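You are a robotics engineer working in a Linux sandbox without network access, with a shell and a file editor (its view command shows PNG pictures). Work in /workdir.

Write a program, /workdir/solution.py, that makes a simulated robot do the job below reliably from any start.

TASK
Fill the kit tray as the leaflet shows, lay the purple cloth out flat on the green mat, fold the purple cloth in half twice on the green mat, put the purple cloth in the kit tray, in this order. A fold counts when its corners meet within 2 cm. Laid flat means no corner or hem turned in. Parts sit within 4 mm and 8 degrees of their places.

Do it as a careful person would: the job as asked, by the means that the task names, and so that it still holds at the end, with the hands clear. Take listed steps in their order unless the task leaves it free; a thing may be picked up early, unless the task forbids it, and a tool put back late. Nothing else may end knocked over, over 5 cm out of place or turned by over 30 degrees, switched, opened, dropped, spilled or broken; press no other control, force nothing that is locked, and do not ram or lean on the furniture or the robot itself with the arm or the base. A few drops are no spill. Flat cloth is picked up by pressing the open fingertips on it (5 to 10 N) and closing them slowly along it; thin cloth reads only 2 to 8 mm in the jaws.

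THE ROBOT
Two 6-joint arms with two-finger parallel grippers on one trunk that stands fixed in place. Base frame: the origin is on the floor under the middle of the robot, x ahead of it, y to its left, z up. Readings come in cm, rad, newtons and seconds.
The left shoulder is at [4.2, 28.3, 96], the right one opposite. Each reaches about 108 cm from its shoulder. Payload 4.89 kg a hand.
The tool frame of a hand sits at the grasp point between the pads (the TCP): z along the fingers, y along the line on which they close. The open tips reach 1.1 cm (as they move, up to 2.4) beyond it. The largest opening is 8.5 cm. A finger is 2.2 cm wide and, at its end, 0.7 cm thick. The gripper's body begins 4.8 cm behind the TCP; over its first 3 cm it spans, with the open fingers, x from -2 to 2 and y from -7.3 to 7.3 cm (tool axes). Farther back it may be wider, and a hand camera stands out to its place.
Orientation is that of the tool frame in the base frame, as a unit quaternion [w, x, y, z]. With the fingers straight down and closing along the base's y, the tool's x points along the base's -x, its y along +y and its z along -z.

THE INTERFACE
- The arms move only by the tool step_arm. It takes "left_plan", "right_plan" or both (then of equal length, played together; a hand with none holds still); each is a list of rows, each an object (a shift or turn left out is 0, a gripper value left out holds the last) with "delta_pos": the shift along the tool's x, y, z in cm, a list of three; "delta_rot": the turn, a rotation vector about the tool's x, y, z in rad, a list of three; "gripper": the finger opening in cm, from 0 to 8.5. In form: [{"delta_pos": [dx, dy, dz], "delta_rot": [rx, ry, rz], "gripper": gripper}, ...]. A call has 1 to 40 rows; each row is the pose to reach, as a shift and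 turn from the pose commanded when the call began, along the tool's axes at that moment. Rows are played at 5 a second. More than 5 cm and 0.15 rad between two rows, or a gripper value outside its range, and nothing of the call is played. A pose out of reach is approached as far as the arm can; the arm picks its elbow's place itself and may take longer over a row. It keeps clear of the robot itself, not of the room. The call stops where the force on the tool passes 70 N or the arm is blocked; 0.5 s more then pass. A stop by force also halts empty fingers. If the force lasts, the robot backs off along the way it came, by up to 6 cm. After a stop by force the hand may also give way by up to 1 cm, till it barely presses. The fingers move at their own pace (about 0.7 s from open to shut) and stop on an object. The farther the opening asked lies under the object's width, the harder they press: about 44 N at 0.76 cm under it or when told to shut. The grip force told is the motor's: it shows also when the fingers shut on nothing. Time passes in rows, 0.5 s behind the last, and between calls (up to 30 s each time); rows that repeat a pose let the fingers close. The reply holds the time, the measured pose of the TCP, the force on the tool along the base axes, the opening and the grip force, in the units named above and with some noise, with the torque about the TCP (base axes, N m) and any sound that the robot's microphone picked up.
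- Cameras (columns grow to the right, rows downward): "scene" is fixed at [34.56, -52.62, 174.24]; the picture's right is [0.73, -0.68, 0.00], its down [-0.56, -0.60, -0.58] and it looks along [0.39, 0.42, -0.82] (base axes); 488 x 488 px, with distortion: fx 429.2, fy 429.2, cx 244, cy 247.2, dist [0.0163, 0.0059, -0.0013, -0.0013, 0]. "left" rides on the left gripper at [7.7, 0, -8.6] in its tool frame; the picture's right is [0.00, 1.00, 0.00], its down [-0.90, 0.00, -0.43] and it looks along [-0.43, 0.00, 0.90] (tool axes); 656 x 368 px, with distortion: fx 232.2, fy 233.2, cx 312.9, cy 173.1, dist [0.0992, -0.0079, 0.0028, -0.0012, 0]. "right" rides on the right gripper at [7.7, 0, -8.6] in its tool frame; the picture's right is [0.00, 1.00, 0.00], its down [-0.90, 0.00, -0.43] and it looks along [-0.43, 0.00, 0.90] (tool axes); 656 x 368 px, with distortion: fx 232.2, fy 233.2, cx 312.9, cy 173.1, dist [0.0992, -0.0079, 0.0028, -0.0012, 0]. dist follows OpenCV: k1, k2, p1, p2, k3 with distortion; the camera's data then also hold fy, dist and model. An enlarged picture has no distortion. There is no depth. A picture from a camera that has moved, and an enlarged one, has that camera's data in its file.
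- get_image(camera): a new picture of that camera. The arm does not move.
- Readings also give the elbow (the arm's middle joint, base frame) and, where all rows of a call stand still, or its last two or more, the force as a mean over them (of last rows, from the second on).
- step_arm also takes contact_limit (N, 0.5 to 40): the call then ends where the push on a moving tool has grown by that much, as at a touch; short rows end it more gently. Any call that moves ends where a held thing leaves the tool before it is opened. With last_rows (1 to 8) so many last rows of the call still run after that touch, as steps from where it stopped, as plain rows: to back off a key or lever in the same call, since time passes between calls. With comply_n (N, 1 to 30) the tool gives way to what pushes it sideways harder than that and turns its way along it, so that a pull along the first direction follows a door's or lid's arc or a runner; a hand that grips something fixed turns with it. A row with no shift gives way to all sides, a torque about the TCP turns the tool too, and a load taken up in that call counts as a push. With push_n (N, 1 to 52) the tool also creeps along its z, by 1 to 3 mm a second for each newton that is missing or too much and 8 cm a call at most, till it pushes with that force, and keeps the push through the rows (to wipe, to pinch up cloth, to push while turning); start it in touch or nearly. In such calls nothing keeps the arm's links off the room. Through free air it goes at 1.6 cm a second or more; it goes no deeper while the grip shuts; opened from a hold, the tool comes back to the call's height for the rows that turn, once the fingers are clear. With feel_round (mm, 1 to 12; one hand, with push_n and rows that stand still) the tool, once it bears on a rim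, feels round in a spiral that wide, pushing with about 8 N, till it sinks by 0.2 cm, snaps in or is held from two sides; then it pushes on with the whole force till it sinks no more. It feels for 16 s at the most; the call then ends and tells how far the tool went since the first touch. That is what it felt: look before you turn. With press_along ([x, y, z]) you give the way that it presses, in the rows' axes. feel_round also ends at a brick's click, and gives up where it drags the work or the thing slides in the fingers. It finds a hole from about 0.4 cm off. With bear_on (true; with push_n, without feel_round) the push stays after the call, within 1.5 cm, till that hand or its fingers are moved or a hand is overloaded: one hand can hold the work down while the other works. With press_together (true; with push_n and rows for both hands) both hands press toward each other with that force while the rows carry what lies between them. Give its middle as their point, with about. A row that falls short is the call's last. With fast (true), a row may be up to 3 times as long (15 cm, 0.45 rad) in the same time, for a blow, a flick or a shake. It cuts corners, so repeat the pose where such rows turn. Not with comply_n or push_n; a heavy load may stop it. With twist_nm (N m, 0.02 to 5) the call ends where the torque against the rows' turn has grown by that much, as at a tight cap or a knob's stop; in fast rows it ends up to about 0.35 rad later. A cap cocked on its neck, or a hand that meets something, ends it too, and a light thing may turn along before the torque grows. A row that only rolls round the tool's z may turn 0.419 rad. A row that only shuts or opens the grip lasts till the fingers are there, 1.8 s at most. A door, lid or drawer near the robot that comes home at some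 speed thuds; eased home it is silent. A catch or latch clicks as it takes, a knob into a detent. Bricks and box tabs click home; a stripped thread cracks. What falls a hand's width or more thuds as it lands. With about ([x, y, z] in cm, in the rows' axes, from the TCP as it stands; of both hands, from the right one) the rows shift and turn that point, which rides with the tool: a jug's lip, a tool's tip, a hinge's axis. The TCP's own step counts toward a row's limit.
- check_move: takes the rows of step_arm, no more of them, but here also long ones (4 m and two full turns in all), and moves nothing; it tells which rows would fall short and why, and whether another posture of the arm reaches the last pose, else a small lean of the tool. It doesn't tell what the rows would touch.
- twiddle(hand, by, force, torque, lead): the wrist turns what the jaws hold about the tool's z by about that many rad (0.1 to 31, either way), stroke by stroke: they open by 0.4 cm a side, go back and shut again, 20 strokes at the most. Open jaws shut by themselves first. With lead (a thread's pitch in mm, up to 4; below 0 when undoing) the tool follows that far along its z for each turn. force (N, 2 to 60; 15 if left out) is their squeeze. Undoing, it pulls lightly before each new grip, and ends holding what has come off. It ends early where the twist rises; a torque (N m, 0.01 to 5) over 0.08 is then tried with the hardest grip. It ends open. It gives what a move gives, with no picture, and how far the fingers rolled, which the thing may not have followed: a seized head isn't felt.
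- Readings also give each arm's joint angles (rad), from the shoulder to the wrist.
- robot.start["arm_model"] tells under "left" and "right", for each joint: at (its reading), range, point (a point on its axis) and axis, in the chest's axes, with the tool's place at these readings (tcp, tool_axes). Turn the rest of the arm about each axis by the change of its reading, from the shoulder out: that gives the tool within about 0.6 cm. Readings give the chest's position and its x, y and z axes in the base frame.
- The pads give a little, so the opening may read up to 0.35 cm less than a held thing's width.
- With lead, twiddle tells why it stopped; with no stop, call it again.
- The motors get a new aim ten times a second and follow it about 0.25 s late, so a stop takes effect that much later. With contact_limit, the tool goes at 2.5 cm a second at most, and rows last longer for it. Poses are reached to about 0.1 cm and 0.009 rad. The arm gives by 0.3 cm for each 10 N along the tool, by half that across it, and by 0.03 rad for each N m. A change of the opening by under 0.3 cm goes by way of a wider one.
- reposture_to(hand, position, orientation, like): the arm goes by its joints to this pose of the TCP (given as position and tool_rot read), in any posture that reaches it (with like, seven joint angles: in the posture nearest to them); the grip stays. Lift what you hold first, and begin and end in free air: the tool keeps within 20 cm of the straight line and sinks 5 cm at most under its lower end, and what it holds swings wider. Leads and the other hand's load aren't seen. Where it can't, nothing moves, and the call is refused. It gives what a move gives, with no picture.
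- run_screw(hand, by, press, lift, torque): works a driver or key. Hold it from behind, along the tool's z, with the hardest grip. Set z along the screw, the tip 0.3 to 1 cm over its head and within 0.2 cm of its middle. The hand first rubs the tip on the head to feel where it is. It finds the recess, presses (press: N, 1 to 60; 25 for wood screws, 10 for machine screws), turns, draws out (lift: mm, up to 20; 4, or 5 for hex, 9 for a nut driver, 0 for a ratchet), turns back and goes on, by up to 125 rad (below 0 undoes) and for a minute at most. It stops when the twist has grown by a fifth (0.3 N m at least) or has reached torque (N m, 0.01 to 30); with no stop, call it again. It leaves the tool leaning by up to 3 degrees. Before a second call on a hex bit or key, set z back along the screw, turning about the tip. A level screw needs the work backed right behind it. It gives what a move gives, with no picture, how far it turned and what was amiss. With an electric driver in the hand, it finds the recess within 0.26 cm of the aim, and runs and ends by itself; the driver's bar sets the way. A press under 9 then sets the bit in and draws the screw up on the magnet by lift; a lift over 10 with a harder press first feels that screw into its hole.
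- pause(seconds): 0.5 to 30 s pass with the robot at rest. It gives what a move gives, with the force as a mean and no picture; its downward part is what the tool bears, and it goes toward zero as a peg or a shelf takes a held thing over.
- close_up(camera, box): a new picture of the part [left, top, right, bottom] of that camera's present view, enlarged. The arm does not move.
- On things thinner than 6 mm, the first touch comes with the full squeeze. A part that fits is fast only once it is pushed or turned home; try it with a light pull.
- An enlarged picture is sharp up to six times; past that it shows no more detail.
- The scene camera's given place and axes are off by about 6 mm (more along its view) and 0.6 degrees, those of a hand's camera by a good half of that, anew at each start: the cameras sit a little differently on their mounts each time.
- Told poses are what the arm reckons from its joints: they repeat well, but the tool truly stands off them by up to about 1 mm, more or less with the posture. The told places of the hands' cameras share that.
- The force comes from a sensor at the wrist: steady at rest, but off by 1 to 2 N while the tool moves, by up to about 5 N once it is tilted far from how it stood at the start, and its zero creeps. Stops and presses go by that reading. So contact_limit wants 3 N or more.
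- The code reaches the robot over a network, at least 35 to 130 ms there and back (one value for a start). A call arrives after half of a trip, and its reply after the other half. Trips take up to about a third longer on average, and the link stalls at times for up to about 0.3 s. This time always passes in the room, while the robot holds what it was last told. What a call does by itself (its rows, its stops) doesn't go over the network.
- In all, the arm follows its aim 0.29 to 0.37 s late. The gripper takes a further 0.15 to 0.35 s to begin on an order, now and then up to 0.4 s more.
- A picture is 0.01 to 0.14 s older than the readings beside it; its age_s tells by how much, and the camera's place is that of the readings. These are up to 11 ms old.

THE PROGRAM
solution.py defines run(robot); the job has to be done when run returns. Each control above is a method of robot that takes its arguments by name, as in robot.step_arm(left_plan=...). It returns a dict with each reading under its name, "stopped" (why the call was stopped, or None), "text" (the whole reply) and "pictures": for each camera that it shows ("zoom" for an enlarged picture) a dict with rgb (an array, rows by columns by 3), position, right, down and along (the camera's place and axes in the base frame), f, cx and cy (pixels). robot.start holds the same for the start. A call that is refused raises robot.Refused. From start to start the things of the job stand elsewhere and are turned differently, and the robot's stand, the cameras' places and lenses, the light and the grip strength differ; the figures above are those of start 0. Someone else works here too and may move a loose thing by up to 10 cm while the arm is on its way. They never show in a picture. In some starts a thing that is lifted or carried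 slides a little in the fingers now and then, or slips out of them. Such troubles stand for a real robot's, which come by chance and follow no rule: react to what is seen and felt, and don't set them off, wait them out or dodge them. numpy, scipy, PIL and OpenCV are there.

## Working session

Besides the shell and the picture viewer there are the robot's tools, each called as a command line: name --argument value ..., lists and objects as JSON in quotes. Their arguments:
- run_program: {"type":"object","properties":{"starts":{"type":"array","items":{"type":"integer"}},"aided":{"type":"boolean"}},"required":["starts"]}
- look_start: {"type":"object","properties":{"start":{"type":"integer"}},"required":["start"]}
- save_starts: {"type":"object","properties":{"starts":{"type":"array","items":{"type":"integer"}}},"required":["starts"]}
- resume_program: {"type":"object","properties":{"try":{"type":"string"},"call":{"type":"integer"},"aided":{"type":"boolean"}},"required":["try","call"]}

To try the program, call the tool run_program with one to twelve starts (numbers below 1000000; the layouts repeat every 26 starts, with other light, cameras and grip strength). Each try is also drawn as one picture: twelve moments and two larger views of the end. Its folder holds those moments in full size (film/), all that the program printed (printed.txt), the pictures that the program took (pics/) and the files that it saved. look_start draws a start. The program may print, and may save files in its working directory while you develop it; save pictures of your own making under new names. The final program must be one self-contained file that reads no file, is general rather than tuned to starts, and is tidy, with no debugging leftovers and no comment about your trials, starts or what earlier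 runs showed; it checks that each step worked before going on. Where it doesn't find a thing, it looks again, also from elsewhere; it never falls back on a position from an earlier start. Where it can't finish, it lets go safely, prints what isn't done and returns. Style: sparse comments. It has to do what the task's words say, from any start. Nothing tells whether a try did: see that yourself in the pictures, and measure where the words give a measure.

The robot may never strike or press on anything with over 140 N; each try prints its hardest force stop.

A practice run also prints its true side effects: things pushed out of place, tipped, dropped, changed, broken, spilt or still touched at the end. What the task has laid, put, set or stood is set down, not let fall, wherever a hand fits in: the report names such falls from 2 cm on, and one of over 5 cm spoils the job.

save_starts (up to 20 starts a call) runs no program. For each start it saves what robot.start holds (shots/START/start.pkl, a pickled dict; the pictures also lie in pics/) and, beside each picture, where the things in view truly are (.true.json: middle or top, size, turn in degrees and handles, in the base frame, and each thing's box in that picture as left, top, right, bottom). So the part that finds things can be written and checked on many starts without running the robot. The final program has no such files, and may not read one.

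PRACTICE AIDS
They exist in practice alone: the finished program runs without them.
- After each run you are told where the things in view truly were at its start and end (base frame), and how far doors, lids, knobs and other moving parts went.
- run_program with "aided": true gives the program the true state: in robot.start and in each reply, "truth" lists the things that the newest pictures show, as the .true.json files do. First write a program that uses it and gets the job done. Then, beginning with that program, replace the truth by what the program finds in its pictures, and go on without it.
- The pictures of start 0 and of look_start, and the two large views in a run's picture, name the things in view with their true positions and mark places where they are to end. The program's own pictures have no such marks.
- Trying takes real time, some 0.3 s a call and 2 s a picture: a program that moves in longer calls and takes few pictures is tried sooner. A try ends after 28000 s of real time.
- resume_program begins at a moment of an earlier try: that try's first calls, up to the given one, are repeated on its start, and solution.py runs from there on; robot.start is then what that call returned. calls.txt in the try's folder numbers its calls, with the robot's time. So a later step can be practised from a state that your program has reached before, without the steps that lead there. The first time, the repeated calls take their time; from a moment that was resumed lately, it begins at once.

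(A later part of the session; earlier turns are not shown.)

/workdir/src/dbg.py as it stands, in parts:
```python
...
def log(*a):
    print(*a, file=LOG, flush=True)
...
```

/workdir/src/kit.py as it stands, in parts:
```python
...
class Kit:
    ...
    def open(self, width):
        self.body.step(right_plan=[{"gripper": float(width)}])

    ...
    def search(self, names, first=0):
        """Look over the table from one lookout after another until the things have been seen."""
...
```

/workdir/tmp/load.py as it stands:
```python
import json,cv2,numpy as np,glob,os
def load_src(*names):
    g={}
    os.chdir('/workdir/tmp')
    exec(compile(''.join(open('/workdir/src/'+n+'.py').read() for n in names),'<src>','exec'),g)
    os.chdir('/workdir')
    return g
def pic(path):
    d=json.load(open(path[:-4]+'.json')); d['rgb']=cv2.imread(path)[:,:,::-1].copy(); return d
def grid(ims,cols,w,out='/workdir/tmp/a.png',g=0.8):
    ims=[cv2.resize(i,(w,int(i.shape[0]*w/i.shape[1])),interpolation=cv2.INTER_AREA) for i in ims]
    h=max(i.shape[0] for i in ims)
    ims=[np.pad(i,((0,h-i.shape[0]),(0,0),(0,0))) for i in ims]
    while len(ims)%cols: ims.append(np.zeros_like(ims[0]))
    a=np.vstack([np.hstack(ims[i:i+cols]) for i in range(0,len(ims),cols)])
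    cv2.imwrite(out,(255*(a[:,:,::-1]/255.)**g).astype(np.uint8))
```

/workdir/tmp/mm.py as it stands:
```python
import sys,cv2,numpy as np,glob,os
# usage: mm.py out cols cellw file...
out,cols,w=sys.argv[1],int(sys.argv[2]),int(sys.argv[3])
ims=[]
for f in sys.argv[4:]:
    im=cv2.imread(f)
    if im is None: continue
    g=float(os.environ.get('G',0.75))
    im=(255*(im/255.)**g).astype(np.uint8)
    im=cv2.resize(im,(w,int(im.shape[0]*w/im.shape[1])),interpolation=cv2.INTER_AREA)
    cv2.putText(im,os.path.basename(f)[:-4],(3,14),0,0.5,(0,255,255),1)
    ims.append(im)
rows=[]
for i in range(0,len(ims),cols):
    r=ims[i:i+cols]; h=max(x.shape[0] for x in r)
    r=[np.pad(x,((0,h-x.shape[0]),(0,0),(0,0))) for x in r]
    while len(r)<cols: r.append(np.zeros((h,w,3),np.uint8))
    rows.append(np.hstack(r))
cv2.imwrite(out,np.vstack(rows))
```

```bash
cd /workdir; cat src/old/fold_v1.py | head -70; for s in 9 18 21 24; do ls runs/038_start$s/v*hang* ; grep -A12 -B6 'hanging' runs/038_start$s/log.txt | tail -22 | cut -c1-260; done; python3 tmp/mm.py tmp/m.png 4 450 $(for s in 9 18 21 24; do ls runs/038_start$s/v*hang* | tail -3 | head -2; done) $(for s in 9 18 21 24; do ls runs/038_start$s/v*hang* | tail -1; done)
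```

```text
FOLDS = (
    SimpleNamespace(line=np.pi / 2, way=np.pi / 2, yaws=(-np.pi, 0.0), leans=(0.0, 0.0), inset=2.2, bias=0.25, path=((-23, 18), (-20, 13), (-14, 7), (-5, 3), (0, 1.5))),
    SimpleNamespace(line=0.0, way=-np.pi / 2, yaws=(0.0, 0.0), leans=(0.0, 0.7), inset=2.0, bias=0.6, path=((-24, 18), (-23, 14.8), (-14, 11.8), (-9, 8), (-4, 3), (0, 1.2))),
)
STOW_PATH = ((-16, 20), (-16, 15.5), (-10, 11), (-4, 4.5), (0, 1.2))


def side_middle(outline, angle):
    """The middle of the side that faces a heading."""
    corners = outline.quad()[0]
    middles = (corners + np.roll(corners, 1, 0)) / 2
    return middles[np.argmax(middles @ heading(angle)[:2])]


def is_folded(outline, times):
    """Whether the outline is that of the whole cloth after so many folds with its corners together."""
    corners, off = outline.quad()
    sides = np.sort(np.linalg.norm(corners - np.roll(corners, 1, 0), axis=1))
    if times == 0:
        return off < 0.8 and outline.area > 0.955 * SIDE ** 2 and np.abs(sides - SIDE).max() < 1.2 and all(outline.inside(corner) > -1.0 for corner in corners)
    return off < 1.2 and np.abs(sides - SIDE / np.array([2, 2, times, times]) - 0.3).max() < 1.5


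class Folder(Spreader):
    """Folds the cloth by lifting it along its middle line and laying it down double."""

    def held_at(self, hand, tip, yaw, lean):
        return tip_goal(tip, down_pose(yaw, lean)) if lean else self.carried(hand, tip, yaw)

    def ridge_pose(self, hand, point, yaw, lean=0.0):
        poses = [rot for _, rot in self.pinch_poses(hand, point, yaw, (0,), (lean,)) if abs(wrap(pose_angles(rot)[0] - yaw)) < 0.1]
        if not poses:
            raise Stuck("the purple cloth is out of reach")
        return poses[0]

    def fold(self, outline, fold, spine):
        """Fold along a line and lay the fold's middle at spine; False if the cloth was not pinched up."""
        body = self.body
        ends = side_middle(outline, fold.line), side_middle(outline, fold.line + np.pi)
        line = fold.line + wrap(angle_of(ends[0] - ends[1]) - fold.line)
        inwards, grips = {hand: -OUTWARD[hand] * heading(line)[:2] for hand in HANDS}, {}
        for hand, end, yaw, lean in zip(HANDS, ends, fold.yaws, fold.leans):
            point = end + fold.inset * inwards[hand] + fold.bias * heading(line + fold.way)[:2]
            grips[hand] = point, self.ridge_pose(hand, point, line + yaw, lean)
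        self.note('fold', [point for point, _ in grips.values()])  #DBG
        if len(self.pinch_firmly(grips, inwards)) < 2:
            self.part_hands()
            return False
        self.carry({hand: [self.held_at(hand, at(self.tip(hand), self.level + 18), line + yaw, lean)] for hand, yaw, lean in zip(HANDS, fold.yaws, fold.leans)}, speed=12)
        self.carry({hand: [(body.p(hand) + 2 * OUTWARD[hand] * heading(line), None, None)] for hand in HANDS}, speed=1.5, contact_limit=3)
        half = np.linalg.norm(self.tip("left") - self.tip("right")) / 2 - 0.25
        say(body, 'hanging', round(2 * half - np.linalg.norm(grips['left'][0] - grips['right'][0]), 2), truth(body, 'purple cloth')['own_corners'])  #DBG
        goals = {}
        for hand, yaw, lean in zip(HANDS, fold.yaws, fold.leans):
            end = at(spine, self.level) + OUTWARD[hand] * half * heading(fold.line)
            goals[hand] = [self.held_at(hand, end + s * heading(fold.line + fold.way) + z * UP, fold.line + yaw, lean) for s, z in fold.path]
        self.carry(goals, speed=10)
        say(body, 'laid double')  #DBG
        self.part_hands()
        self.where = spine
        return True

    def part_hands(self):
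        self.let_go(HANDS, 4.0)
        self.body.go("right", self.body.p("right") + [-8, -4, 5])

    def stow(self, outline):
        """Take the folded cloth by its fold and lay it in the tray's large compartment; False if it was not pinched up."""
runs/038_start9/v12_hang.png
runs/038_start9/v14_hang.png
runs/038_start9/v16_hang.png
[ 1788|  713] look [[71.9, 9.1, 75.3], [71.1, 7.2, 74.3], [100.8, 7.2, 74.3], [100.9, 8.9, 74.3]] 0.49 76.1 area 434 off 0.86 sides [14.48, 29.59, 14.7, 29.8] flaws [0.11, 0.83, 0.21, 0.86] 
   torque [([0.284, -0.01, -0.011], [1.1, 1.4, -7.0]), ([0.255, -0.14, -0.004], [1.7, 1.7, -4.5])]
[ 1839|  728] pinched [[-90.0, 13.0], [90.0, 13.0]]  | l p[86.0, 6.4, 78.7] F[0.9, 1.0, 0.0] o0.36 g26.9 | r p[86.0, -3.3, 78.4] F[-1.0, -0.5, -0.6] o0.19 g32.7
[ 1865|  731] carry | STOP row 3 (right hand): touch | l p[85.9, 6.6, 94.6] F[0.8, -0.1, 0.6] o0.36 g27.1 | r p[85.9, -3.6, 94.6] F[-1.5, 1.5, -1.0] o0.19 g33.1
[ 1865|  731] hanging -0.3 [[84.2, 8.9, 79.5], [86.9, 6.5, 78.6], [87.1, 7.7, 78.4], [87.1, 8.3, 78.8]] | STOP row 3 (right hand): touch | l p[85.9, 6.6, 94.6] F[0.8, -0.1, 0.6] o0.36 g27.1 | r p[85.9, -3.6, 94.6] F[-1.5, 1.5, -1.0] o0.19 g33.1
[ 1925|  738] laid double  | l p[86.3, 7.9, 77.9] F[0.4, 0.8, 2.9] o0.41 g27.0 | r p[86.3, -1.8, 77.8] F[-1.8, -0.3, 0.8] o0.19 g32.7
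[ 1949|  750] look [[74.1, 11.3, 75.3], [73.3, 9.3, 74.4], [73.7, 9.8, 74.3], [74.3, 10.4, 74.3]] 0.26 77.6 area 227 off 0.79 sides [15.66, 15.27, 14.39, 15.31] flaws [0.79, 0.2, 0.12, 0.67] 
   torque [([0.045, -0.013, -0.028], [1.4, 1.4, -6.4])]
[ 1990|  765] pinched [[87.0, 10.0]]  | r p[87.2, 3.2, 78.5] F[-1.6, -0.3, -0.9] o0.19 g32.7
[ 2008|  768] hanging [[89.8, 8.5, 89.9], [86.3, -4.1, 79.9], [94.3, 4.6, 79.7], [89.8, 7.8, 89.1]]  | r p[87.0, 3.1, 105.6] F[-1.2, -1.0, -0.6] o0.19 g32.2
[ 2059|  779] stowed 56 -34  | r p[92.9, -54.5, 77.7] F[-1.0, -0.1, -0.2] o0.19 g32.5
   scan tray at [86.28, -53.05, 73.92] yaw 144.4 tilt 0.0 score 0.78 | err [0.68, 0.15, -0.08] true tilt 0 yaw err -1.6
[ 2073|  786] locate tray at [85.63, -53.24, 73.92] yaw 146.1 tilt 0.0 support 0.79 | err [0.03, -0.04, -0.08] true tilt 0 yaw err 0.1 
[ 2075|  786] in tray [[87.6, -42.4, 74.5], [77.1, -54.3, 76.7], [88.2, -50.4, 74.5], [83.9, -42.9, 74.8]] 0.28 79.8 area 244 off 2.16 sides [18.23, 17.44, 17.37, 12.65] flaws [2.25, 2.16, 1.46, 1.86] 
   scan tray at [86.28, -53.05, 73.92] yaw 144.4 tilt 0.0 score 0.78 | err [0.68, 0.15, -0.08] true tilt 0 yaw err -1.6
[ 2078|  787] locate tray at [85.62, -53.25, 73.92] yaw 146.2 tilt 0.0 support 0.79 | err [0.02, -0.05, -0.08] true tilt 0 yaw err 0.2 
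[ 2078|  787] wall [  8.  -13.9   4. ] -34 4 
[ 2090|  797] wall gripped  | r p[86.7, -37.3, 78.0] F[-1.2, 0.4, -0.2] o0.29 g28.6
[ 2112|  804] wall moved | STOP row 36 (right hand): touch | r p[87.1, -23.1, 79.3] F[-1.2, -2.9, 1.3] o0.31 g28.8
   scan tray at [86.78, -39.05, 73.92] yaw 147.8 tilt 0.0 score 0.75 | err [0.28, 0.15, -0.08] true tilt 0 yaw err 0.8
[ 2120|  810] locate tray at [86.43, -39.23, 74.02] yaw 147.2 tilt 0.3 support 0.96 | err [-0.07, -0.04, 0.02] true tilt 0 yaw err 0.2 
[ 2120|  810] wall [  8.  -13.9   4. ] -33 4 
runs/038_start18/v06_hang.png
runs/038_start18/v08_hang.png
runs/038_start18/v10_hang.png
[ 1260|  507] laid double  | l p[92.9, -0.0, 78.1] F[-1.4, 0.6, 0.0] o0.24 g25.2 | r p[67.6, -0.1, 78.1] F[0.0, 0.9, 1.3] o0.24 g34.4
[ 1279|  517] look [[65.8, 11.5, 74.3], [66.4, 12.7, 74.3], [94.3, 11.7, 75.4], [95.5, 11.4, 74.3]] 0.5 76.2 area 429 off 0.73 sides [15.0, 29.9, 13.94, 29.72] flaws [0.13, 0.5, 0.55, 0.73] 
   torque [([0.168, 0.033, -0.027], [0.6, -0.6, -7.7]), ([0.142, 0.132, -0.001], [0.2, 1.6, -6.9])]
[ 1332|  531] pinched [[-89.0, 13.0], [91.0, 13.0]]  | l p[80.4, 10.2, 78.6] F[0.8, 0.5, -0.9] o0.36 g33.7 | r p[80.6, 0.7, 78.6] F[-0.7, -0.1, 1.0] o0.19 g30.2
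[ 1350|  534] carry | STOP row 3 (right hand): touch | l p[80.4, 10.4, 94.7] F[0.6, -1.8, -1.1] o0.36 g33.3 | r p[80.6, 0.5, 94.6] F[-0.5, 2.2, 0.9] o0.19 g30.1
[ 1350|  534] hanging -0.47 [[79.6, 12.0, 78.6], [79.9, 13.2, 80.3], [81.5, 12.9, 80.0], [81.2, 12.0, 78.5]] | STOP row 3 (right hand): touch | l p[80.4, 10.4, 94.7] F[0.6, -1.8, -1.1] o0.36 g33.3 | r p[80.6, 0.5, 94.6] F[-0.5, 2.2, 0.9] o0.19 g30.1
[ 1393|  541] laid double  | l p[81.5, 8.3, 77.9] F[-0.6, 0.6, 0.7] o0.36 g33.4 | r p[81.5, -1.2, 77.9] F[-1.0, 0.5, 1.6] o0.19 g30.3
[ 1416|  553] look [[68.4, 10.7, 74.5], [70.0, 12.0, 74.3], [69.3, 11.3, 74.5], [68.5, 10.2, 74.4]] 0.27 77.6 area 229 off 0.91 sides [15.2, 15.88, 14.56, 15.41] flaws [0.58, 0.6, 0.12, 0.91] 
   torque [([0.055, 0.056, -0.04], [0.2, 1.3, -5.4])]
[ 1482|  570] pinched [[86.0, 0.0]]  | r p[82.6, 3.7, 78.9] F[-1.0, 0.1, 1.1] o0.31 g35.1
[ 1501|  573] hanging [[82.0, 12.2, 90.7], [79.9, 11.9, 92.4], [84.2, 13.1, 90.9], [83.3, 12.2, 90.6]]  | r p[82.6, 4.2, 105.6] F[-0.2, 0.2, 0.8] o0.31 g34.7
[ 1556|  581] stowed -25 -115  | r p[75.5, -42.4, 77.8] F[-0.3, 0.7, 2.1] o0.31 g34.4
   scan tray at [81.49, -37.39, 73.99] yaw 65.3 tilt 0.0 score 0.74 | err [0.29, 0.31, -0.01] true tilt 0 yaw err -179.7
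[ 1572|  587] locate tray at [81.19, -37.61, 73.99] yaw -115.2 tilt 0.0 support 0.77 | err [-0.01, 0.09, -0.01] true tilt 0 yaw err -0.2 
[ 1575|  587] in tray [[86.6, -32.9, 75.6], [87.0, -35.0, 75.7], [87.2, -34.4, 75.6], [86.7, -33.2, 75.5]] 0.26 77.6 area 223 off 1.01 sides [14.93, 14.47, 15.47, 15.2] flaws [0.2, 0.21, 1.05, 0.5] 
   scan tray at [81.49, -37.39, 73.99] yaw 65.3 tilt 0.0 score 0.74 | err [0.29, 0.31, -0.01] true tilt 0 yaw err -179.7
[ 1577|  588] locate tray at [81.23, -37.62, 73.99] yaw -115.2 tilt 0.0 support 0.73 | err [0.03, 0.08, -0.01] true tilt 0 yaw err -0.2 
[ 1578|  588] wall [-10.7  -2.    4. ] -25 4 
[ 1591|  598] wall gripped  | r p[84.0, -27.0, 78.0] F[-1.5, 0.5, 2.5] o0.29 g29.8
[ 1625|  611] wall moved  | r p[83.8, -1.5, 78.3] F[-0.6, -1.5, 0.0] o0.31 g30.6
   scan tray at [81.49, -11.89, 73.99] yaw 65.3 tilt 0.0 score 0.71 | err [0.39, 0.11, -0.11] true tilt 1 yaw err -179.7
[ 1634|  615] locate tray at [81.11, -11.89, 74.13] yaw -115.4 tilt 0.5 support 0.78 | err [0.01, 0.1, 0.03] true tilt 1 yaw err -0.4 
runs/038_start21/v07_hang.png
runs/038_start21/v09_hang.png
runs/038_start21/v11_hang.png
[ 1075|  437] laid double  | l p[93.1, 1.4, 78.1] F[-1.6, 1.3, -0.1] o0.19 g41.4 | r p[67.5, 1.3, 78.2] F[0.4, 0.4, -0.4] o0.19 g41.7
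[ 1093|  446] look [[66.1, 13.7, 74.4], [66.1, 12.1, 74.3], [95.8, 13.3, 74.3], [95.3, 13.6, 74.6]] 0.49 76.1 area 430 off 0.56 sides [14.75, 29.56, 14.52, 29.3] flaws [0.13, 0.56, 0.29, 0.26] 
   torque [([0.069, 0.011, -0.057], [-0.1, -2.3, -5.7]), ([0.043, -0.01, -0.04], [0.2, 1.4, -4.6])]
[ 1174|  465] pinched [[-89.0, 13.0], [91.0, 13.0]]  | l p[80.8, 11.4, 78.4] F[-0.7, 0.2, -0.6] o0.4 g41.7 | r p[81.1, 1.7, 78.6] F[0.6, 0.2, 0.1] o0.24 g41.8
[ 1208|  468] carry | STOP row 3 (right hand): touch | l p[80.8, 11.7, 94.6] F[-0.7, -1.3, -0.3] o0.4 g42.1 | r p[81.0, 1.4, 94.6] F[-0.4, 1.7, 0.2] o0.24 g41.2
[ 1208|  468] hanging -0.22 [[79.2, 12.7, 78.9], [81.2, 11.5, 78.8], [82.4, 12.8, 78.6], [83.1, 12.5, 79.0]] | STOP row 3 (right hand): touch | l p[80.8, 11.7, 94.6] F[-0.7, -1.3, -0.3] o0.4 g42.1 | r p[81.0, 1.4, 94.6] F[-0.4, 1.7, 0.2] o0.24 g41.2
[ 1259|  475] laid double  | l p[81.5, 13.4, 77.9] F[-0.8, 0.4, 0.1] o0.45 g41.4 | r p[81.5, 3.5, 77.9] F[-0.9, 1.0, 3.0] o0.29 g42.4
[ 1284|  487] look [[68.5, 15.7, 75.4], [68.5, 14.3, 74.4], [68.8, 14.8, 74.3], [69.4, 15.0, 74.3]] 0.27 76.5 area 230 off 0.83 sides [15.76, 15.0, 14.88, 15.19] flaws [0.83, 0.11, 0.07, 0.11] 
   torque [([-0.146, 0.167, -0.017], [-1.1, -0.3, -5.2])]
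[ 1342|  502] pinched [[91.0, 5.0]]  | r p[82.5, 8.8, 78.6] F[0.3, 0.4, -0.5] o0.4 g30.5
[ 1372|  505] hanging [[81.1, 16.7, 90.5], [82.7, 15.0, 89.7], [82.7, 15.8, 89.7], [84.7, 15.4, 89.9]]  | r p[82.6, 8.8, 105.7] F[-0.1, -0.6, -0.7] o0.4 g30.6
[ 1443|  513] stowed 4 -86  | r p[82.1, -40.3, 77.9] F[-0.7, 1.4, 1.1] o0.35 g29.4
   scan tray at [79.05, -33.52, 73.95] yaw 92.8 tilt 0.0 score 0.82 | err [0.45, 0.18, -0.05] true tilt 0 yaw err -0.2
[ 1459|  519] locate tray at [78.62, -33.7, 73.95] yaw 93.5 tilt 0.0 support 0.90 | err [0.02, -0.0, -0.05] true tilt 0 yaw err 0.5 
[ 1462|  519] in tray [[87.4, -26.0, 75.2], [85.8, -26.0, 74.6], [86.2, -26.3, 74.6], [85.9, -26.9, 74.5]] 0.27 76.4 area 236 off 1.31 sides [16.2, 15.38, 15.08, 15.17] flaws [1.34, 0.23, 0.18, 0.09] 
   scan tray at [79.05, -33.52, 73.95] yaw 92.8 tilt 0.0 score 0.82 | err [0.45, 0.18, -0.05] true tilt 0 yaw err -0.2
[ 1464|  520] locate tray at [78.62, -33.71, 73.95] yaw 93.5 tilt 0.0 support 0.93 | err [0.02, -0.01, -0.05] true tilt 0 yaw err 0.5 
[ 1465|  520] wall [10.7 -2.   4. ] 4 4 
[ 1479|  530] wall gripped  | r p[80.0, -23.0, 77.9] F[0.5, 0.4, 0.2] o0.29 g37.9
[ 1516|  544] wall moved  | r p[82.4, 6.1, 78.2] F[-1.1, -1.2, -1.3] o0.29 g37.0
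   scan tray at [81.55, -4.52, 73.95] yaw 92.8 tilt 0.0 score 0.77 | err [0.45, 0.18, -0.25] true tilt 1 yaw err -1.2
[ 1525|  549] locate tray at [81.14, -4.67, 74.1] yaw 93.8 tilt 0.8 support 0.95 | err [0.04, 0.01, -0.1] true tilt 1 yaw err -0.2 
runs/038_start24/v10_hang.png
runs/038_start24/v16_hang.png
runs/038_start24/v18_hang.png
runs/038_start24/v20_hang.png
[ 2408|  870] laid double  | l p[97.5, 1.6, 78.1] F[-3.4, -0.3, 0.5] o0.23 g19.1 | r p[72.8, 1.6, 78.2] F[1.6, 0.8, -0.3] o0.2 g38.0
[ 2428|  881] look [[71.3, 14.8, 74.6], [71.5, 13.5, 74.3], [100.6, 11.9, 74.6], [100.7, 13.6, 74.3]] 0.48 77.3 area 420 off 0.77 sides [14.14, 30.23, 13.94, 29.42] flaws [0.32, 0.77, 0.35, 0.16] 
   torque [([0.087, 0.148, 0.001], [-1.4, 0.3, -5.0]), ([0.142, -0.034, -0.001], [-0.2, 1.7, -5.0])]
[ 2499|  899] pinched [[-92.0, 13.0], [88.0, 13.0]]  | l p[85.9, 12.0, 78.7] F[-0.1, -0.7, 0.5] o0.41 g38.4 | r p[85.7, 2.8, 78.7] F[-1.0, -0.6, -0.2] o0.2 g25.9
[ 2520|  902] carry | STOP row 3 (left hand): touch | l p[85.8, 12.2, 94.6] F[0.3, -2.6, 0.5] o0.41 g37.6 | r p[85.7, 2.6, 94.7] F[-1.1, 1.6, 0.8] o0.2 g25.7
[ 2520|  902] hanging -0.37 [[83.4, 13.8, 79.2], [85.5, 13.2, 78.7], [87.4, 12.8, 78.7], [86.8, 13.6, 79.0]] | STOP row 3 (left hand): touch | l p[85.8, 12.2, 94.6] F[0.3, -2.6, 0.5] o0.41 g37.6 | r p[85.7, 2.6, 94.7] F[-1.1, 1.6, 0.8] o0.2 g25.7
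[ 2564|  909] laid double  | l p[86.3, 13.1, 77.8] F[-0.8, -0.7, 2.1] o0.41 g38.0 | r p[86.3, 4.0, 77.9] F[-1.1, -0.4, 0.8] o0.2 g25.6
[ 2589|  921] look [[73.5, 16.3, 75.3], [73.4, 14.8, 74.7], [73.6, 14.6, 74.5], [74.6, 15.6, 75.0]] 0.26 77.8 area 226 off 1.12 sides [15.79, 15.2, 14.44, 15.06] flaws [1.12, 0.16, 0.15, 0.16] 
   torque [([0.0, -0.2, -0.011], [1.2, 0.2, -5.0])]
[ 2638|  939] pinched [[88.0, 21.0]]  | r p[87.1, 8.4, 78.9] F[-0.9, -0.8, -0.4] o0.29 g37.5
[ 2652|  942] hanging [[83.8, 12.6, 90.9], [87.9, 13.3, 89.6], [88.5, 13.1, 89.5], [88.0, 13.8, 89.6]]  | r p[86.6, 8.6, 105.7] F[-1.7, -0.5, -1.2] o0.29 g38.3
[ 2697|  951] stowed 0 -90  | r p[79.8, -39.5, 78.1] F[-1.2, 1.7, 3.6] o0.29 g37.7
   scan tray at [83.27, -32.49, 73.96] yaw 92.8 tilt 0.0 score 0.73 | err [0.57, 0.31, -0.04] true tilt 0 yaw err -177.2
[ 2711|  957] locate tray at [82.74, -32.76, 73.96] yaw -89.5 tilt 0.0 support 0.80 | err [0.04, 0.04, -0.04] true tilt 0 yaw err 0.5 
[ 2713|  957] in tray [[83.2, -26.4, 74.9], [80.5, -25.8, 75.2], [79.6, -26.1, 74.7], [81.1, -26.7, 75.0]] 0.25 79.1 area 222 off 1.85 sides [15.43, 13.69, 15.57, 15.85] flaws [1.65, 0.69, 0.6, 1.29] 
   scan tray at [83.27, -32.49, 73.96] yaw 92.8 tilt 0.0 score 0.73 | err [0.57, 0.31, -0.04] true tilt 0 yaw err -177.2
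[ 2715|  959] locate tray at [82.73, -32.78, 73.96] yaw -89.5 tilt 0.0 support 0.78 | err [0.03, 0.02, -0.04] true tilt 0 yaw err 0.5 
[ 2715|  959] wall [-10.7   2.    4. ] 0 1 
[ 2726|  969] wall gripped  | r p[84.6, -22.1, 77.9] F[0.4, -0.2, 0.9] o0.29 g33.8
[ 2740|  977] wall moved  | r p[86.4, -3.8, 78.0] F[-0.7, -1.5, 0.0] o0.32 g32.7
   scan tray at [84.27, -13.99, 73.96] yaw 92.8 tilt 0.0 score 0.68 | err [-0.13, 0.41, -0.04] true tilt 0 yaw err -177.2
[ 2748|  982] locate tray at [84.41, -14.33, 73.96] yaw -90.2 tilt 0.0 support 0.81 | err [0.01, 0.07, -0.04] true tilt 0 yaw err -0.2 
```

View /workdir/tmp/m.png

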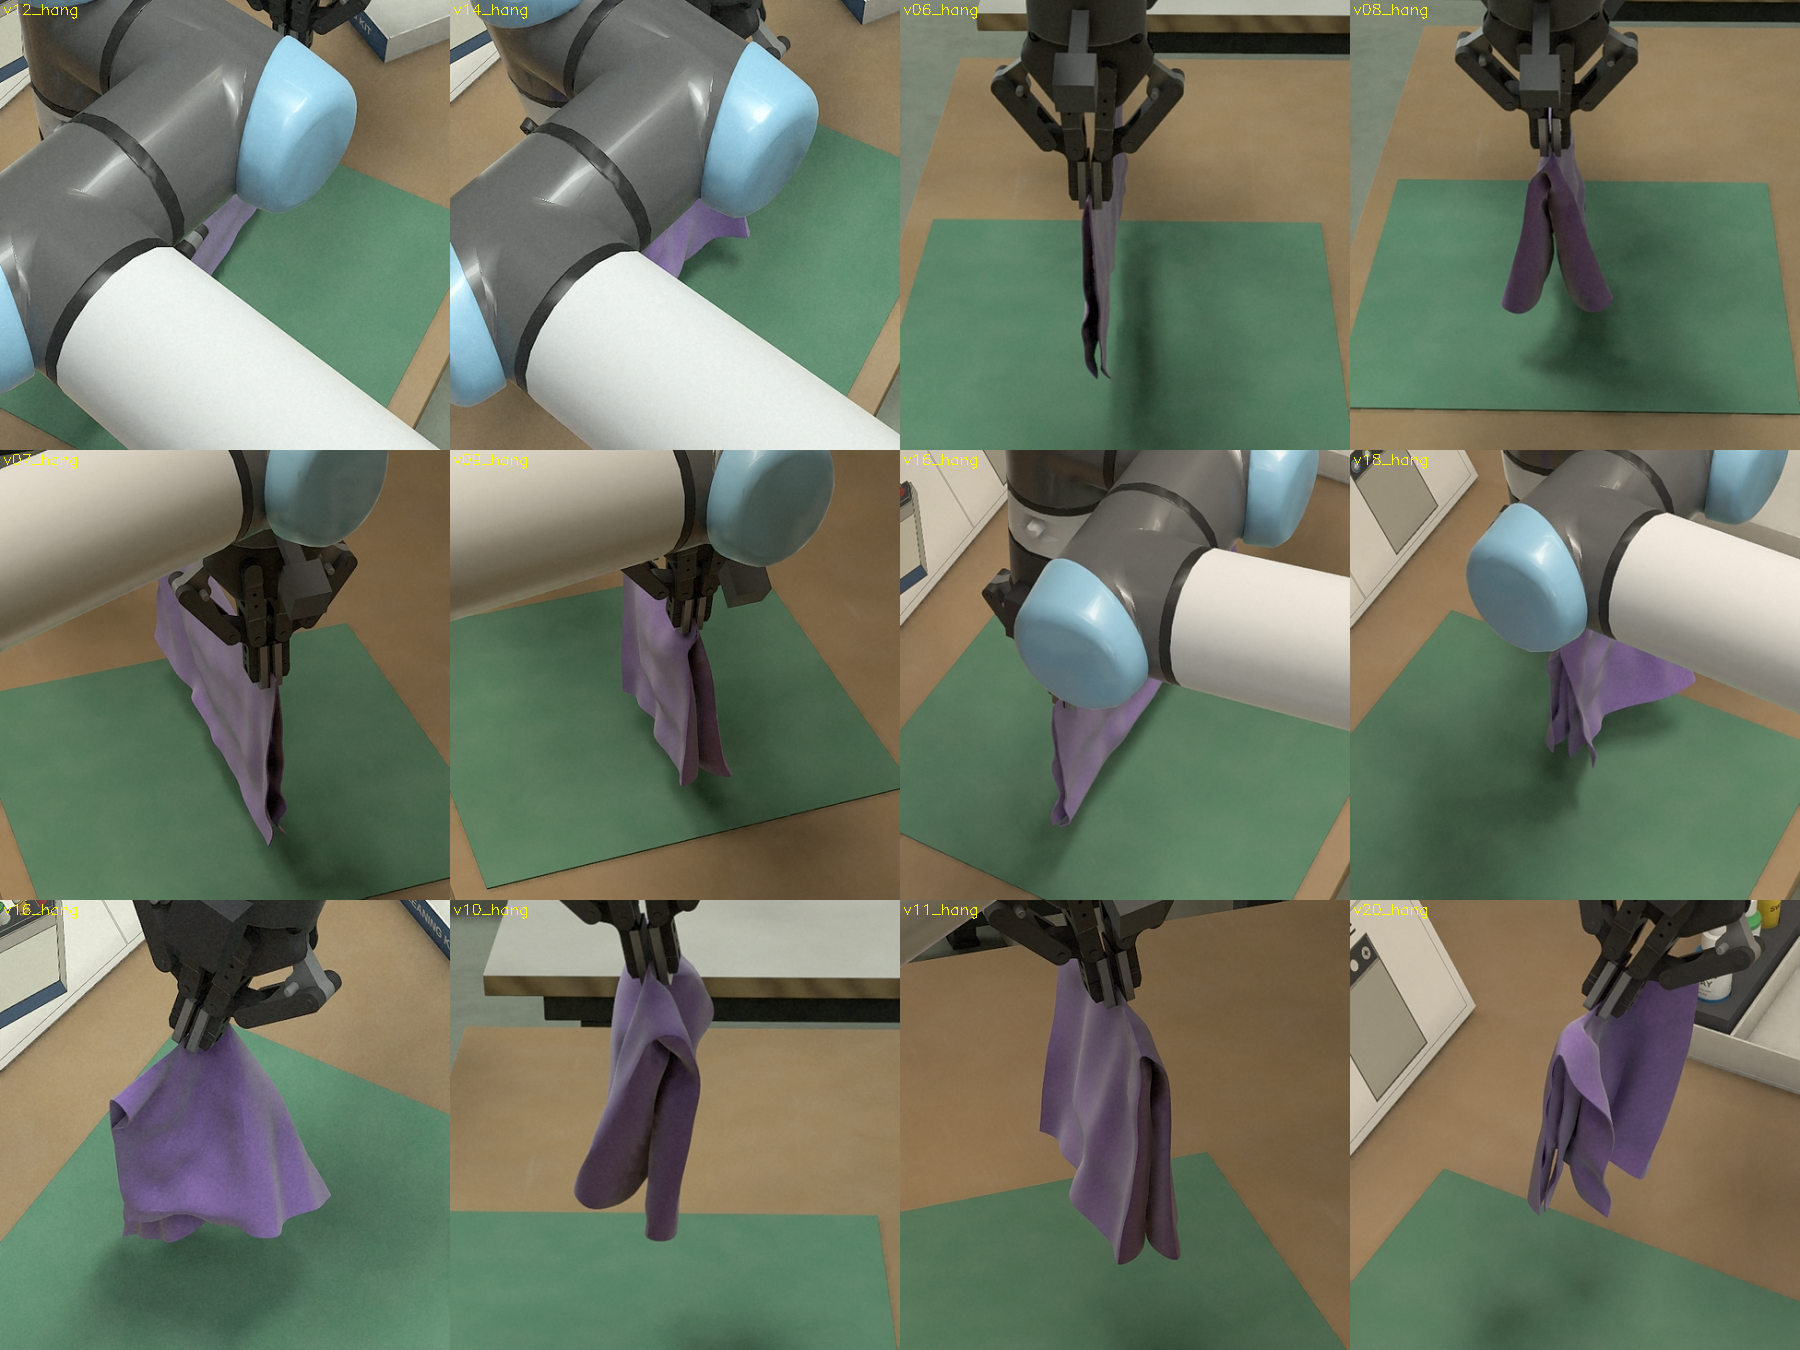

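```bash
cd /workdir; cat > tmp/folds.py <<'E'
import sys,re,glob,ast,numpy as np
for run in sys.argv[1:]:
  for d in sorted(glob.glob('/workdir/runs/%s_*'%run),key=lambda d:int(d.split('start')[1])):
    L=open(d+'/log.txt').read().splitlines()
    for i,l in enumerate(L):
        if '] hanging' in l:
            before=next((x for x in L[i::-1] if '] look' in x),'')
            pin=next((x for x in L[i::-1] if '] pinched' in x),'')
            after=next((x for x in L[i:] if '] look' in x or '] in tray' in x),'')
            g=lambda x:np.array(ast.literal_eval(re.search(r'\[\[.*?\]\]',x)[0])) if x else np.zeros((4,3))
            print(d.split('/')[-1],'open',re.findall(r' o(\S+)',pin),'before',(re.search(r'\]\] (\S+)',before) or [0,''])[1])
            print('   hang ',g(l).tolist())
            print('   after',g(after).tolist(),after.split(']] ')[-1][:90])
E
python3 tmp/folds.py 037 038
```

```text
037_start3 open ['0.25', '0.25'] before 0.98
   hang  [[81.0, 16.6, 78.8], [81.2, 16.4, 78.9], [80.1, -12.7, 79.0], [79.6, -11.2, 79.8]]
   after [[79.0, 16.3, 74.5], [79.7, 15.9, 74.4], [79.5, -13.2, 75.4], [76.9, -11.0, 75.7]] 0.5 75.9 area 430 off 0.41 sides [14.45, 29.82, 14.39, 29.52] 
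037_start3 open ['0.32', '0.22'] before 0.5
   hang  [[79.7, 2.2, 78.8], [79.4, 2.3, 79.0], [79.2, -1.0, 79.3], [77.2, -0.9, 80.8]]
   after [[80.9, 7.6, 74.3], [80.7, 7.8, 75.1], [80.7, 4.3, 74.3], [77.8, 4.8, 74.3]] 0.27 76.8 area 230 off 0.67 sides [15.06, 16.22, 14.64, 14.86] 
037_start3 open ['0.32'] before 0.27
   hang  [[80.5, -6.1, 90.0], [78.7, -4.1, 90.4], [80.3, -9.3, 91.8], [77.3, -7.1, 91.9]]
   after [[82.5, -47.5, 74.5], [82.6, -45.3, 75.7], [79.3, -48.2, 74.5], [79.8, -44.7, 74.5]] 0.25 78.5 area 217 off 0.94 sides [15.9, 13.14, 14.95, 15.85] 
037_start5 open ['0.23', '0.2'] before 0.98
   hang  [[79.2, -3.1, 79.1], [80.2, -3.3, 79.0], [80.7, 26.0, 78.9], [80.5, 25.8, 79.1]]
   after [[79.0, -3.1, 74.6], [79.5, -3.0, 75.0], [79.3, 26.3, 74.3], [78.9, 26.4, 74.4]] 0.49 75.6 area 433 off 0.23 sides [14.46, 29.86, 14.57, 29.72] 
037_start5 open ['0.56', '0.26'] before 0.49
   hang  [[78.1, 11.3, 78.6], [77.8, 10.7, 78.8], [78.7, 11.3, 78.9], [78.2, 11.4, 78.4]]
   after [[80.0, 12.8, 74.4], [79.8, 12.4, 74.3], [80.8, 13.4, 74.4], [80.3, 13.6, 74.6]] 0.26 76.6 area 225 off 0.99 sides [15.26, 14.88, 14.86, 15.19] 
037_start5 open ['0.36'] before 0.26
   hang  [[80.3, 0.4, 90.0], [80.4, -1.2, 89.6], [81.5, 0.5, 92.2], [80.2, 0.7, 89.6]]
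   after [[87.9, -30.4, 75.9], [88.4, -29.1, 74.5], [89.2, -29.7, 74.7], [87.7, -28.0, 76.6]] 0.25 77.3 area 223 off 0.55 sides [15.11, 15.36, 14.34, 15.14] 
037_start7 open ['0.24', '0.24'] before 0.97
   hang  [[79.1, 25.9, 79.0], [78.9, -2.6, 78.8], [80.3, -3.5, 78.8], [81.2, 25.7, 78.8]]
   after [[78.8, 26.3, 74.6], [79.2, -3.1, 74.3], [79.7, -3.3, 74.3], [79.5, 26.1, 74.6]] 0.51 75.8 area 433 off 0.31 sides [29.87, 14.58, 29.69, 14.49] 
037_start7 open ['0.4', '0.32'] before 0.51
   hang  [[77.1, 10.6, 77.6], [74.8, 11.2, 78.0], [76.9, 10.4, 78.8], [78.7, 11.8, 78.6]]
   after [[79.3, 14.0, 74.3], [76.1, 13.6, 74.5], [78.0, 12.4, 74.4], [80.4, 13.6, 74.3]] 0.28 77.4 area 232 off 2.74 sides [17.68, 15.44, 14.64, 15.06] 
038_start1 open ['0.22', '0.22'] before 1.0
   hang  [[79.7, -17.4, 78.7], [79.8, 11.6, 79.1], [82.3, 11.6, 78.8], [79.8, -17.7, 79.3]]
   after [[66.8, 9.3, 74.3], [95.6, 8.8, 75.6], [95.9, 7.1, 74.3], [66.6, 4.5, 75.3]] 0.51 77.0 area 436 off 0.79 sides [14.5, 29.24, 15.24, 29.62] flaws [0.76, 0.81, 0.22, 0.4
038_start1 open ['0.18', '0.33'] before 0.51
   hang  [[80.7, 8.3, 78.6], [84.0, 7.2, 79.0], [83.7, 0.8, 75.3], [79.1, -3.8, 74.8]]
   after [[68.0, 9.4, 74.3], [68.4, 7.1, 74.3], [64.6, -1.4, 75.3], [64.4, -3.2, 75.4]] 0.32 77.4 area 280 off 2.93 sides [13.83, 22.02, 21.24, 14.46] flaws [1.16, 4.06, 0.2, 0.2
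038_start1 open ['0.22', '0.22'] before 0.97
   hang  [[83.1, 13.1, 79.4], [84.3, -15.8, 79.2], [82.8, -16.5, 79.0], [83.2, 13.0, 78.8]]
   after [[95.9, 7.3, 74.9], [68.0, 5.0, 74.3], [66.3, 9.1, 74.5], [95.7, 8.9, 74.3]] 0.51 76.1 area 432 off 0.68 sides [14.51, 29.5, 14.74, 29.52] flaws [0.06, 0.65, 0.31, 0.2
038_start1 open ['0.22', '0.18'] before 0.51
   hang  [[83.1, 0.0, 77.7], [77.1, -7.2, 74.7], [80.3, 8.1, 79.1], [86.4, 7.2, 81.0]]
   after [[66.6, -0.6, 75.8], [62.0, -0.8, 75.0], [68.7, 11.1, 74.3], [70.7, 9.6, 74.5]] 0.38 77.3 area 335 off 4.31 sides [30.49, 12.83, 16.82, 26.55] flaws [2.93, 0.36, 1.29, 8.
038_start9 open ['0.24', '0.24'] before 0.96
   hang  [[85.5, -17.9, 78.8], [88.4, -16.5, 79.8], [87.4, 11.2, 78.8], [86.9, 11.4, 78.7]]
   after [[71.9, 9.1, 75.3], [71.1, 7.2, 74.3], [100.8, 7.2, 74.3], [100.9, 8.9, 74.3]] 0.49 76.1 area 434 off 0.86 sides [14.48, 29.59, 14.7, 29.8] flaws [0.11, 0.83, 0.21, 0.86
038_start9 open ['0.36', '0.19'] before 0.49
   hang  [[84.2, 8.9, 79.5], [86.9, 6.5, 78.6], [87.1, 7.7, 78.4], [87.1, 8.3, 78.8]]
   after [[74.1, 11.3, 75.3], [73.3, 9.3, 74.4], [73.7, 9.8, 74.3], [74.3, 10.4, 74.3]] 0.26 77.6 area 227 off 0.79 sides [15.66, 15.27, 14.39, 15.31] flaws [0.79, 0.2, 0.12, 0.6
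038_start9 open ['0.19'] before 0.26
   hang  [[89.8, 8.5, 89.9], [86.3, -4.1, 79.9], [94.3, 4.6, 79.7], [89.8, 7.8, 89.1]]
   after [[87.6, -42.4, 74.5], [77.1, -54.3, 76.7], [88.2, -50.4, 74.5], [83.9, -42.9, 74.8]] 0.28 79.8 area 244 off 2.16 sides [18.23, 17.44, 17.37, 12.65] flaws [2.25, 2.16, 1.46, 1.
038_start15 open ['0.23', '0.2'] before 1.0
   hang  [[80.1, -5.1, 78.8], [80.6, -5.0, 79.0], [79.9, 24.3, 78.8], [79.5, 24.2, 78.6]]
   after [[66.0, 12.9, 74.3], [67.4, 9.2, 74.3], [95.5, 11.3, 74.3], [95.7, 12.8, 74.3]] 0.52 77.1 area 439 off 0.7 sides [14.96, 29.61, 14.82, 29.63] flaws [0.62, 0.64, 0.17, 0.2
038_start15 open ['0.2', '0.29'] before 0.52
   hang  [[79.6, 12.1, 79.3], [81.8, 0.1, 77.2], [84.0, 4.9, 75.7], [81.7, 10.9, 78.9]]
   after [[68.5, 11.3, 74.3], [65.0, -2.7, 74.3], [65.4, 1.7, 74.3], [69.3, 8.9, 74.3]] 0.33 78.2 area 284 off 2.87 sides [14.26, 22.41, 20.89, 14.39] flaws [1.55, 4.05, 0.52, 0.
038_start18 open ['0.24', '0.19'] before 0.98
   hang  [[81.7, -3.1, 79.0], [80.6, -3.2, 79.0], [81.4, 25.7, 78.9], [81.7, 26.1, 78.9]]
   after [[65.8, 11.5, 74.3], [66.4, 12.7, 74.3], [94.3, 11.7, 75.4], [95.5, 11.4, 74.3]] 0.5 76.2 area 429 off 0.73 sides [15.0, 29.9, 13.94, 29.72] flaws [0.13, 0.5, 0.55, 0.73] 
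038_start18 open ['0.36', '0.19'] before 0.5
   hang  [[79.6, 12.0, 78.6], [79.9, 13.2, 80.3], [81.5, 12.9, 80.0], [81.2, 12.0, 78.5]]
   after [[68.4, 10.7, 74.5], [70.0, 12.0, 74.3], [69.3, 11.3, 74.5], [68.5, 10.2, 74.4]] 0.27 77.6 area 229 off 0.91 sides [15.2, 15.88, 14.56, 15.41] flaws [0.58, 0.6, 0.12, 0.91
038_start18 open ['0.31'] before 0.27
   hang  [[82.0, 12.2, 90.7], [79.9, 11.9, 92.4], [84.2, 13.1, 90.9], [83.3, 12.2, 90.6]]
   after [[86.6, -32.9, 75.6], [87.0, -35.0, 75.7], [87.2, -34.4, 75.6], [86.7, -33.2, 75.5]] 0.26 77.6 area 223 off 1.01 sides [14.93, 14.47, 15.47, 15.2] flaws [0.2, 0.21, 1.05, 0.5]
038_start21 open ['0.24', '0.19'] before 1.0
   hang  [[80.2, 1.5, 78.8], [81.7, 1.9, 79.1], [81.4, 31.1, 78.9], [80.2, 30.9, 79.1]]
   after [[66.1, 13.7, 74.4], [66.1, 12.1, 74.3], [95.8, 13.3, 74.3], [95.3, 13.6, 74.6]] 0.49 76.1 area 430 off 0.56 sides [14.75, 29.56, 14.52, 29.3] flaws [0.13, 0.56, 0.29, 0.2
038_start21 open ['0.4', '0.24'] before 0.49
   hang  [[79.2, 12.7, 78.9], [81.2, 11.5, 78.8], [82.4, 12.8, 78.6], [83.1, 12.5, 79.0]]
   after [[68.5, 15.7, 75.4], [68.5, 14.3, 74.4], [68.8, 14.8, 74.3], [69.4, 15.0, 74.3]] 0.27 76.5 area 230 off 0.83 sides [15.76, 15.0, 14.88, 15.19] flaws [0.83, 0.11, 0.07, 0.1
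038_start21 open ['0.4'] before 0.27
   hang  [[81.1, 16.7, 90.5], [82.7, 15.0, 89.7], [82.7, 15.8, 89.7], [84.7, 15.4, 89.9]]
   after [[87.4, -26.0, 75.2], [85.8, -26.0, 74.6], [86.2, -26.3, 74.6], [85.9, -26.9, 74.5]] 0.27 76.4 area 236 off 1.31 sides [16.2, 15.38, 15.08, 15.17] flaws [1.34, 0.23, 0.18, 0.0
038_start24 open ['0.23', '0.23'] before 1.0
   hang  [[87.6, 29.7, 79.2], [85.9, 28.5, 79.0], [83.8, -0.6, 82.9], [88.0, 0.4, 79.8]]
   after [[98.9, 11.5, 74.3], [99.1, 13.5, 74.3], [69.9, 12.8, 74.4], [71.5, 11.1, 75.1]] 0.47 77.5 area 409 off 0.97 sides [29.4, 13.47, 28.96, 14.59] flaws [0.49, 0.37, 0.97, 0.1
038_start24 open ['0.23', '0.2'] before 0.99
   hang  [[84.1, 1.9, 79.1], [85.2, 2.0, 78.9], [86.3, 31.1, 78.8], [85.8, 31.1, 79.0]]
   after [[71.3, 14.8, 74.6], [71.5, 13.5, 74.3], [100.6, 11.9, 74.6], [100.7, 13.6, 74.3]] 0.48 77.3 area 420 off 0.77 sides [14.14, 30.23, 13.94, 29.42] flaws [0.32, 0.77, 0.35, 0.
038_start24 open ['0.41', '0.2'] before 0.48
   hang  [[83.4, 13.8, 79.2], [85.5, 13.2, 78.7], [87.4, 12.8, 78.7], [86.8, 13.6, 79.0]]
   after [[73.5, 16.3, 75.3], [73.4, 14.8, 74.7], [73.6, 14.6, 74.5], [74.6, 15.6, 75.0]] 0.26 77.8 area 226 off 1.12 sides [15.79, 15.2, 14.44, 15.06] flaws [1.12, 0.16, 0.15, 0.1
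038_start24 open ['0.29'] before 0.26
   hang  [[83.8, 12.6, 90.9], [87.9, 13.3, 89.6], [88.5, 13.1, 89.5], [88.0, 13.8, 89.6]]
   after [[83.2, -26.4, 74.9], [80.5, -25.8, 75.2], [79.6, -26.1, 74.7], [81.1, -26.7, 75.0]] 0.25 79.1 area 222 off 1.85 sides [15.43, 13.69, 15.57, 15.85] flaws [1.65, 0.69, 0.6, 1.2
```

```bash
cd /workdir/tmp; cat replay.py | head -40; cat t18.py
```

```text
import sys,pickle,time; sys.path.insert(0,'/workdir/tmp')
from load import *
g=load_src('base','dbg','see','find','kit','cloth_see','cloth_act'); globals().update(g)
np.set_printoptions(precision=2,suppress=True,linewidth=170)
def things(s):
    T={}
    for f in glob.glob(f'/workdir/shots/{s%26}/pics/*.true.json'):
        for x in json.load(open(f))['things']: T[x['name']+('_top' if 'top' in x else '')]=x
    return T
def surveyed(d):
    c=d+'/survey.pkl'
    if os.path.exists(c):
        gains,fixes,foot,axes=pickle.load(open(c,'rb')); return gains,fixes,Place(foot,axes)
    fs=[f for f in sorted(glob.glob(d+'/pics/*.png')) if '/000_' not in f][:14]
    gains={};views=[]
    for f in fs:
        h=f[:-4].split('_')[-1]; p=pic(f)
        if h not in gains: gains[h]=white_balance(p['rgb'].astype(np.float32))
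        views.append((h,Camera(p,gains[h])))
    mat,fixes=calibrate(views,guess_mat(views[0][1]))
    pickle.dump((gains,fixes,mat.foot,mat.axes),open(c,'wb'))
    return gains,fixes,mat
def cam(d,n,hand='right'):
    gains,fixes,mat=surveyed(d)
    f=glob.glob(f'{d}/pics/{n:03d}_*.png')[0]
    return Camera(pic(f),gains[hand]).fixed(fixes[hand])
def overlay(c,place,edges,slope,span=0.3,sides=None,k=3):
    im=cv2.resize(np.clip(c.rgb,0,255).astype(np.uint8),None,fx=k,fy=k,interpolation=cv2.INTER_CUBIC)
    P=lambda q:tuple(int(v*16) for v in (q+0.5)*k-0.5)
    for q in c.project(place(edges(place.local(c.position))[:,:3])): cv2.circle(im,P(q),16,(255,0,0),-1,cv2.LINE_AA,4)
    for q in find_edges(c,place,edges,span,slope,sides).pixels: cv2.circle(im,P(q),16,(0,255,255),-1,cv2.LINE_AA,4)
    return im
import sys,pickle; sys.path.insert(0,'/workdir/tmp')
from load import *
g=load_src('base','dbg','see','find','kit','cloth_see','cloth_act','fold'); globals().update(g)
st=pickle.load(open('shots/0/start.pkl','rb'))
class R:
    start=st
    def __init__(s): s.n=0
class FB(Body):
    def play(s,paths,**o):
        paths=s.even(paths); n=max(len(r) for r in paths.values())
        for i in range(n):
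            for h,rows in paths.items():
                p,r,gr=rows[i]
                if not s.reach[h].allows(p,r): s.bad.append(('reach',h,np.round(p)))
                q=Rotation.from_matrix(r).as_quat(); s.state[h+'_position']=p; s.state[h+'_tool_rot']=[q[3],*q[:3]]
            s.gap=min(s.gap,gap(*[s.reach[h].spheres(s.p(h),s.r(h)) for h in HANDS]))
            s.room=min(s.room,*[s.kit.room(s.reach[h].spheres(s.p(h),s.r(h))[8:]) for h in HANDS])
            if 'contact_limit' in o: break
    def step(s,**a): s.state.update(left_opening=0.3,right_opening=0.3,stopped=None)
g['save']=g['log']=lambda *a:None; g['zoom_at']=lambda *a:SimpleNamespace(rgb=0); g['say']=lambda *a,**k:None; g['truth']=lambda *a:{'own_corners':0}
Folder.note=lambda *a:None
import plan
def rect(c,w,h,a=0.0):
    q=(box_corners(np.array([w,h,0]))[:4]@turn(a*UP).T)[:,:2]+c
    return Outline(np.vstack([np.linspace(q[k-1],q[k],50)[:-1] for k in range(4)]))
for s in range(26):
    plan.out=[]; k=plan.layout(s); k.places['tray']=k.aside(k.places['tray'])
    for n in ('block',*PARTS): k.places[n]=k.target(n)
    b=FB(R()); b.bad=[]; b.kit=k; k.body=b; w=Folder(k); m=w.mat; res=[]
    for step in range(3):
        b.gap=b.room=99; w.withdraw(); b.go('left',[m[0]-18,m[1],116],down_pose())
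        if step==0: w.fold_once(rect(m+[2,1],29.4,29.4,0.05))
        if step==1: w.fold_again(rect(np.array([m[0]-1.5,w.where[1]]),29.4,15,0.05))
        if step==2: w.stow(rect(w.where,15,15))
        w.withdraw(); res.append((round(b.gap,1),round(b.room,1)))
    print(s,m,[(float(a),float(c)) for a,c in res],b.bad[:3])
```

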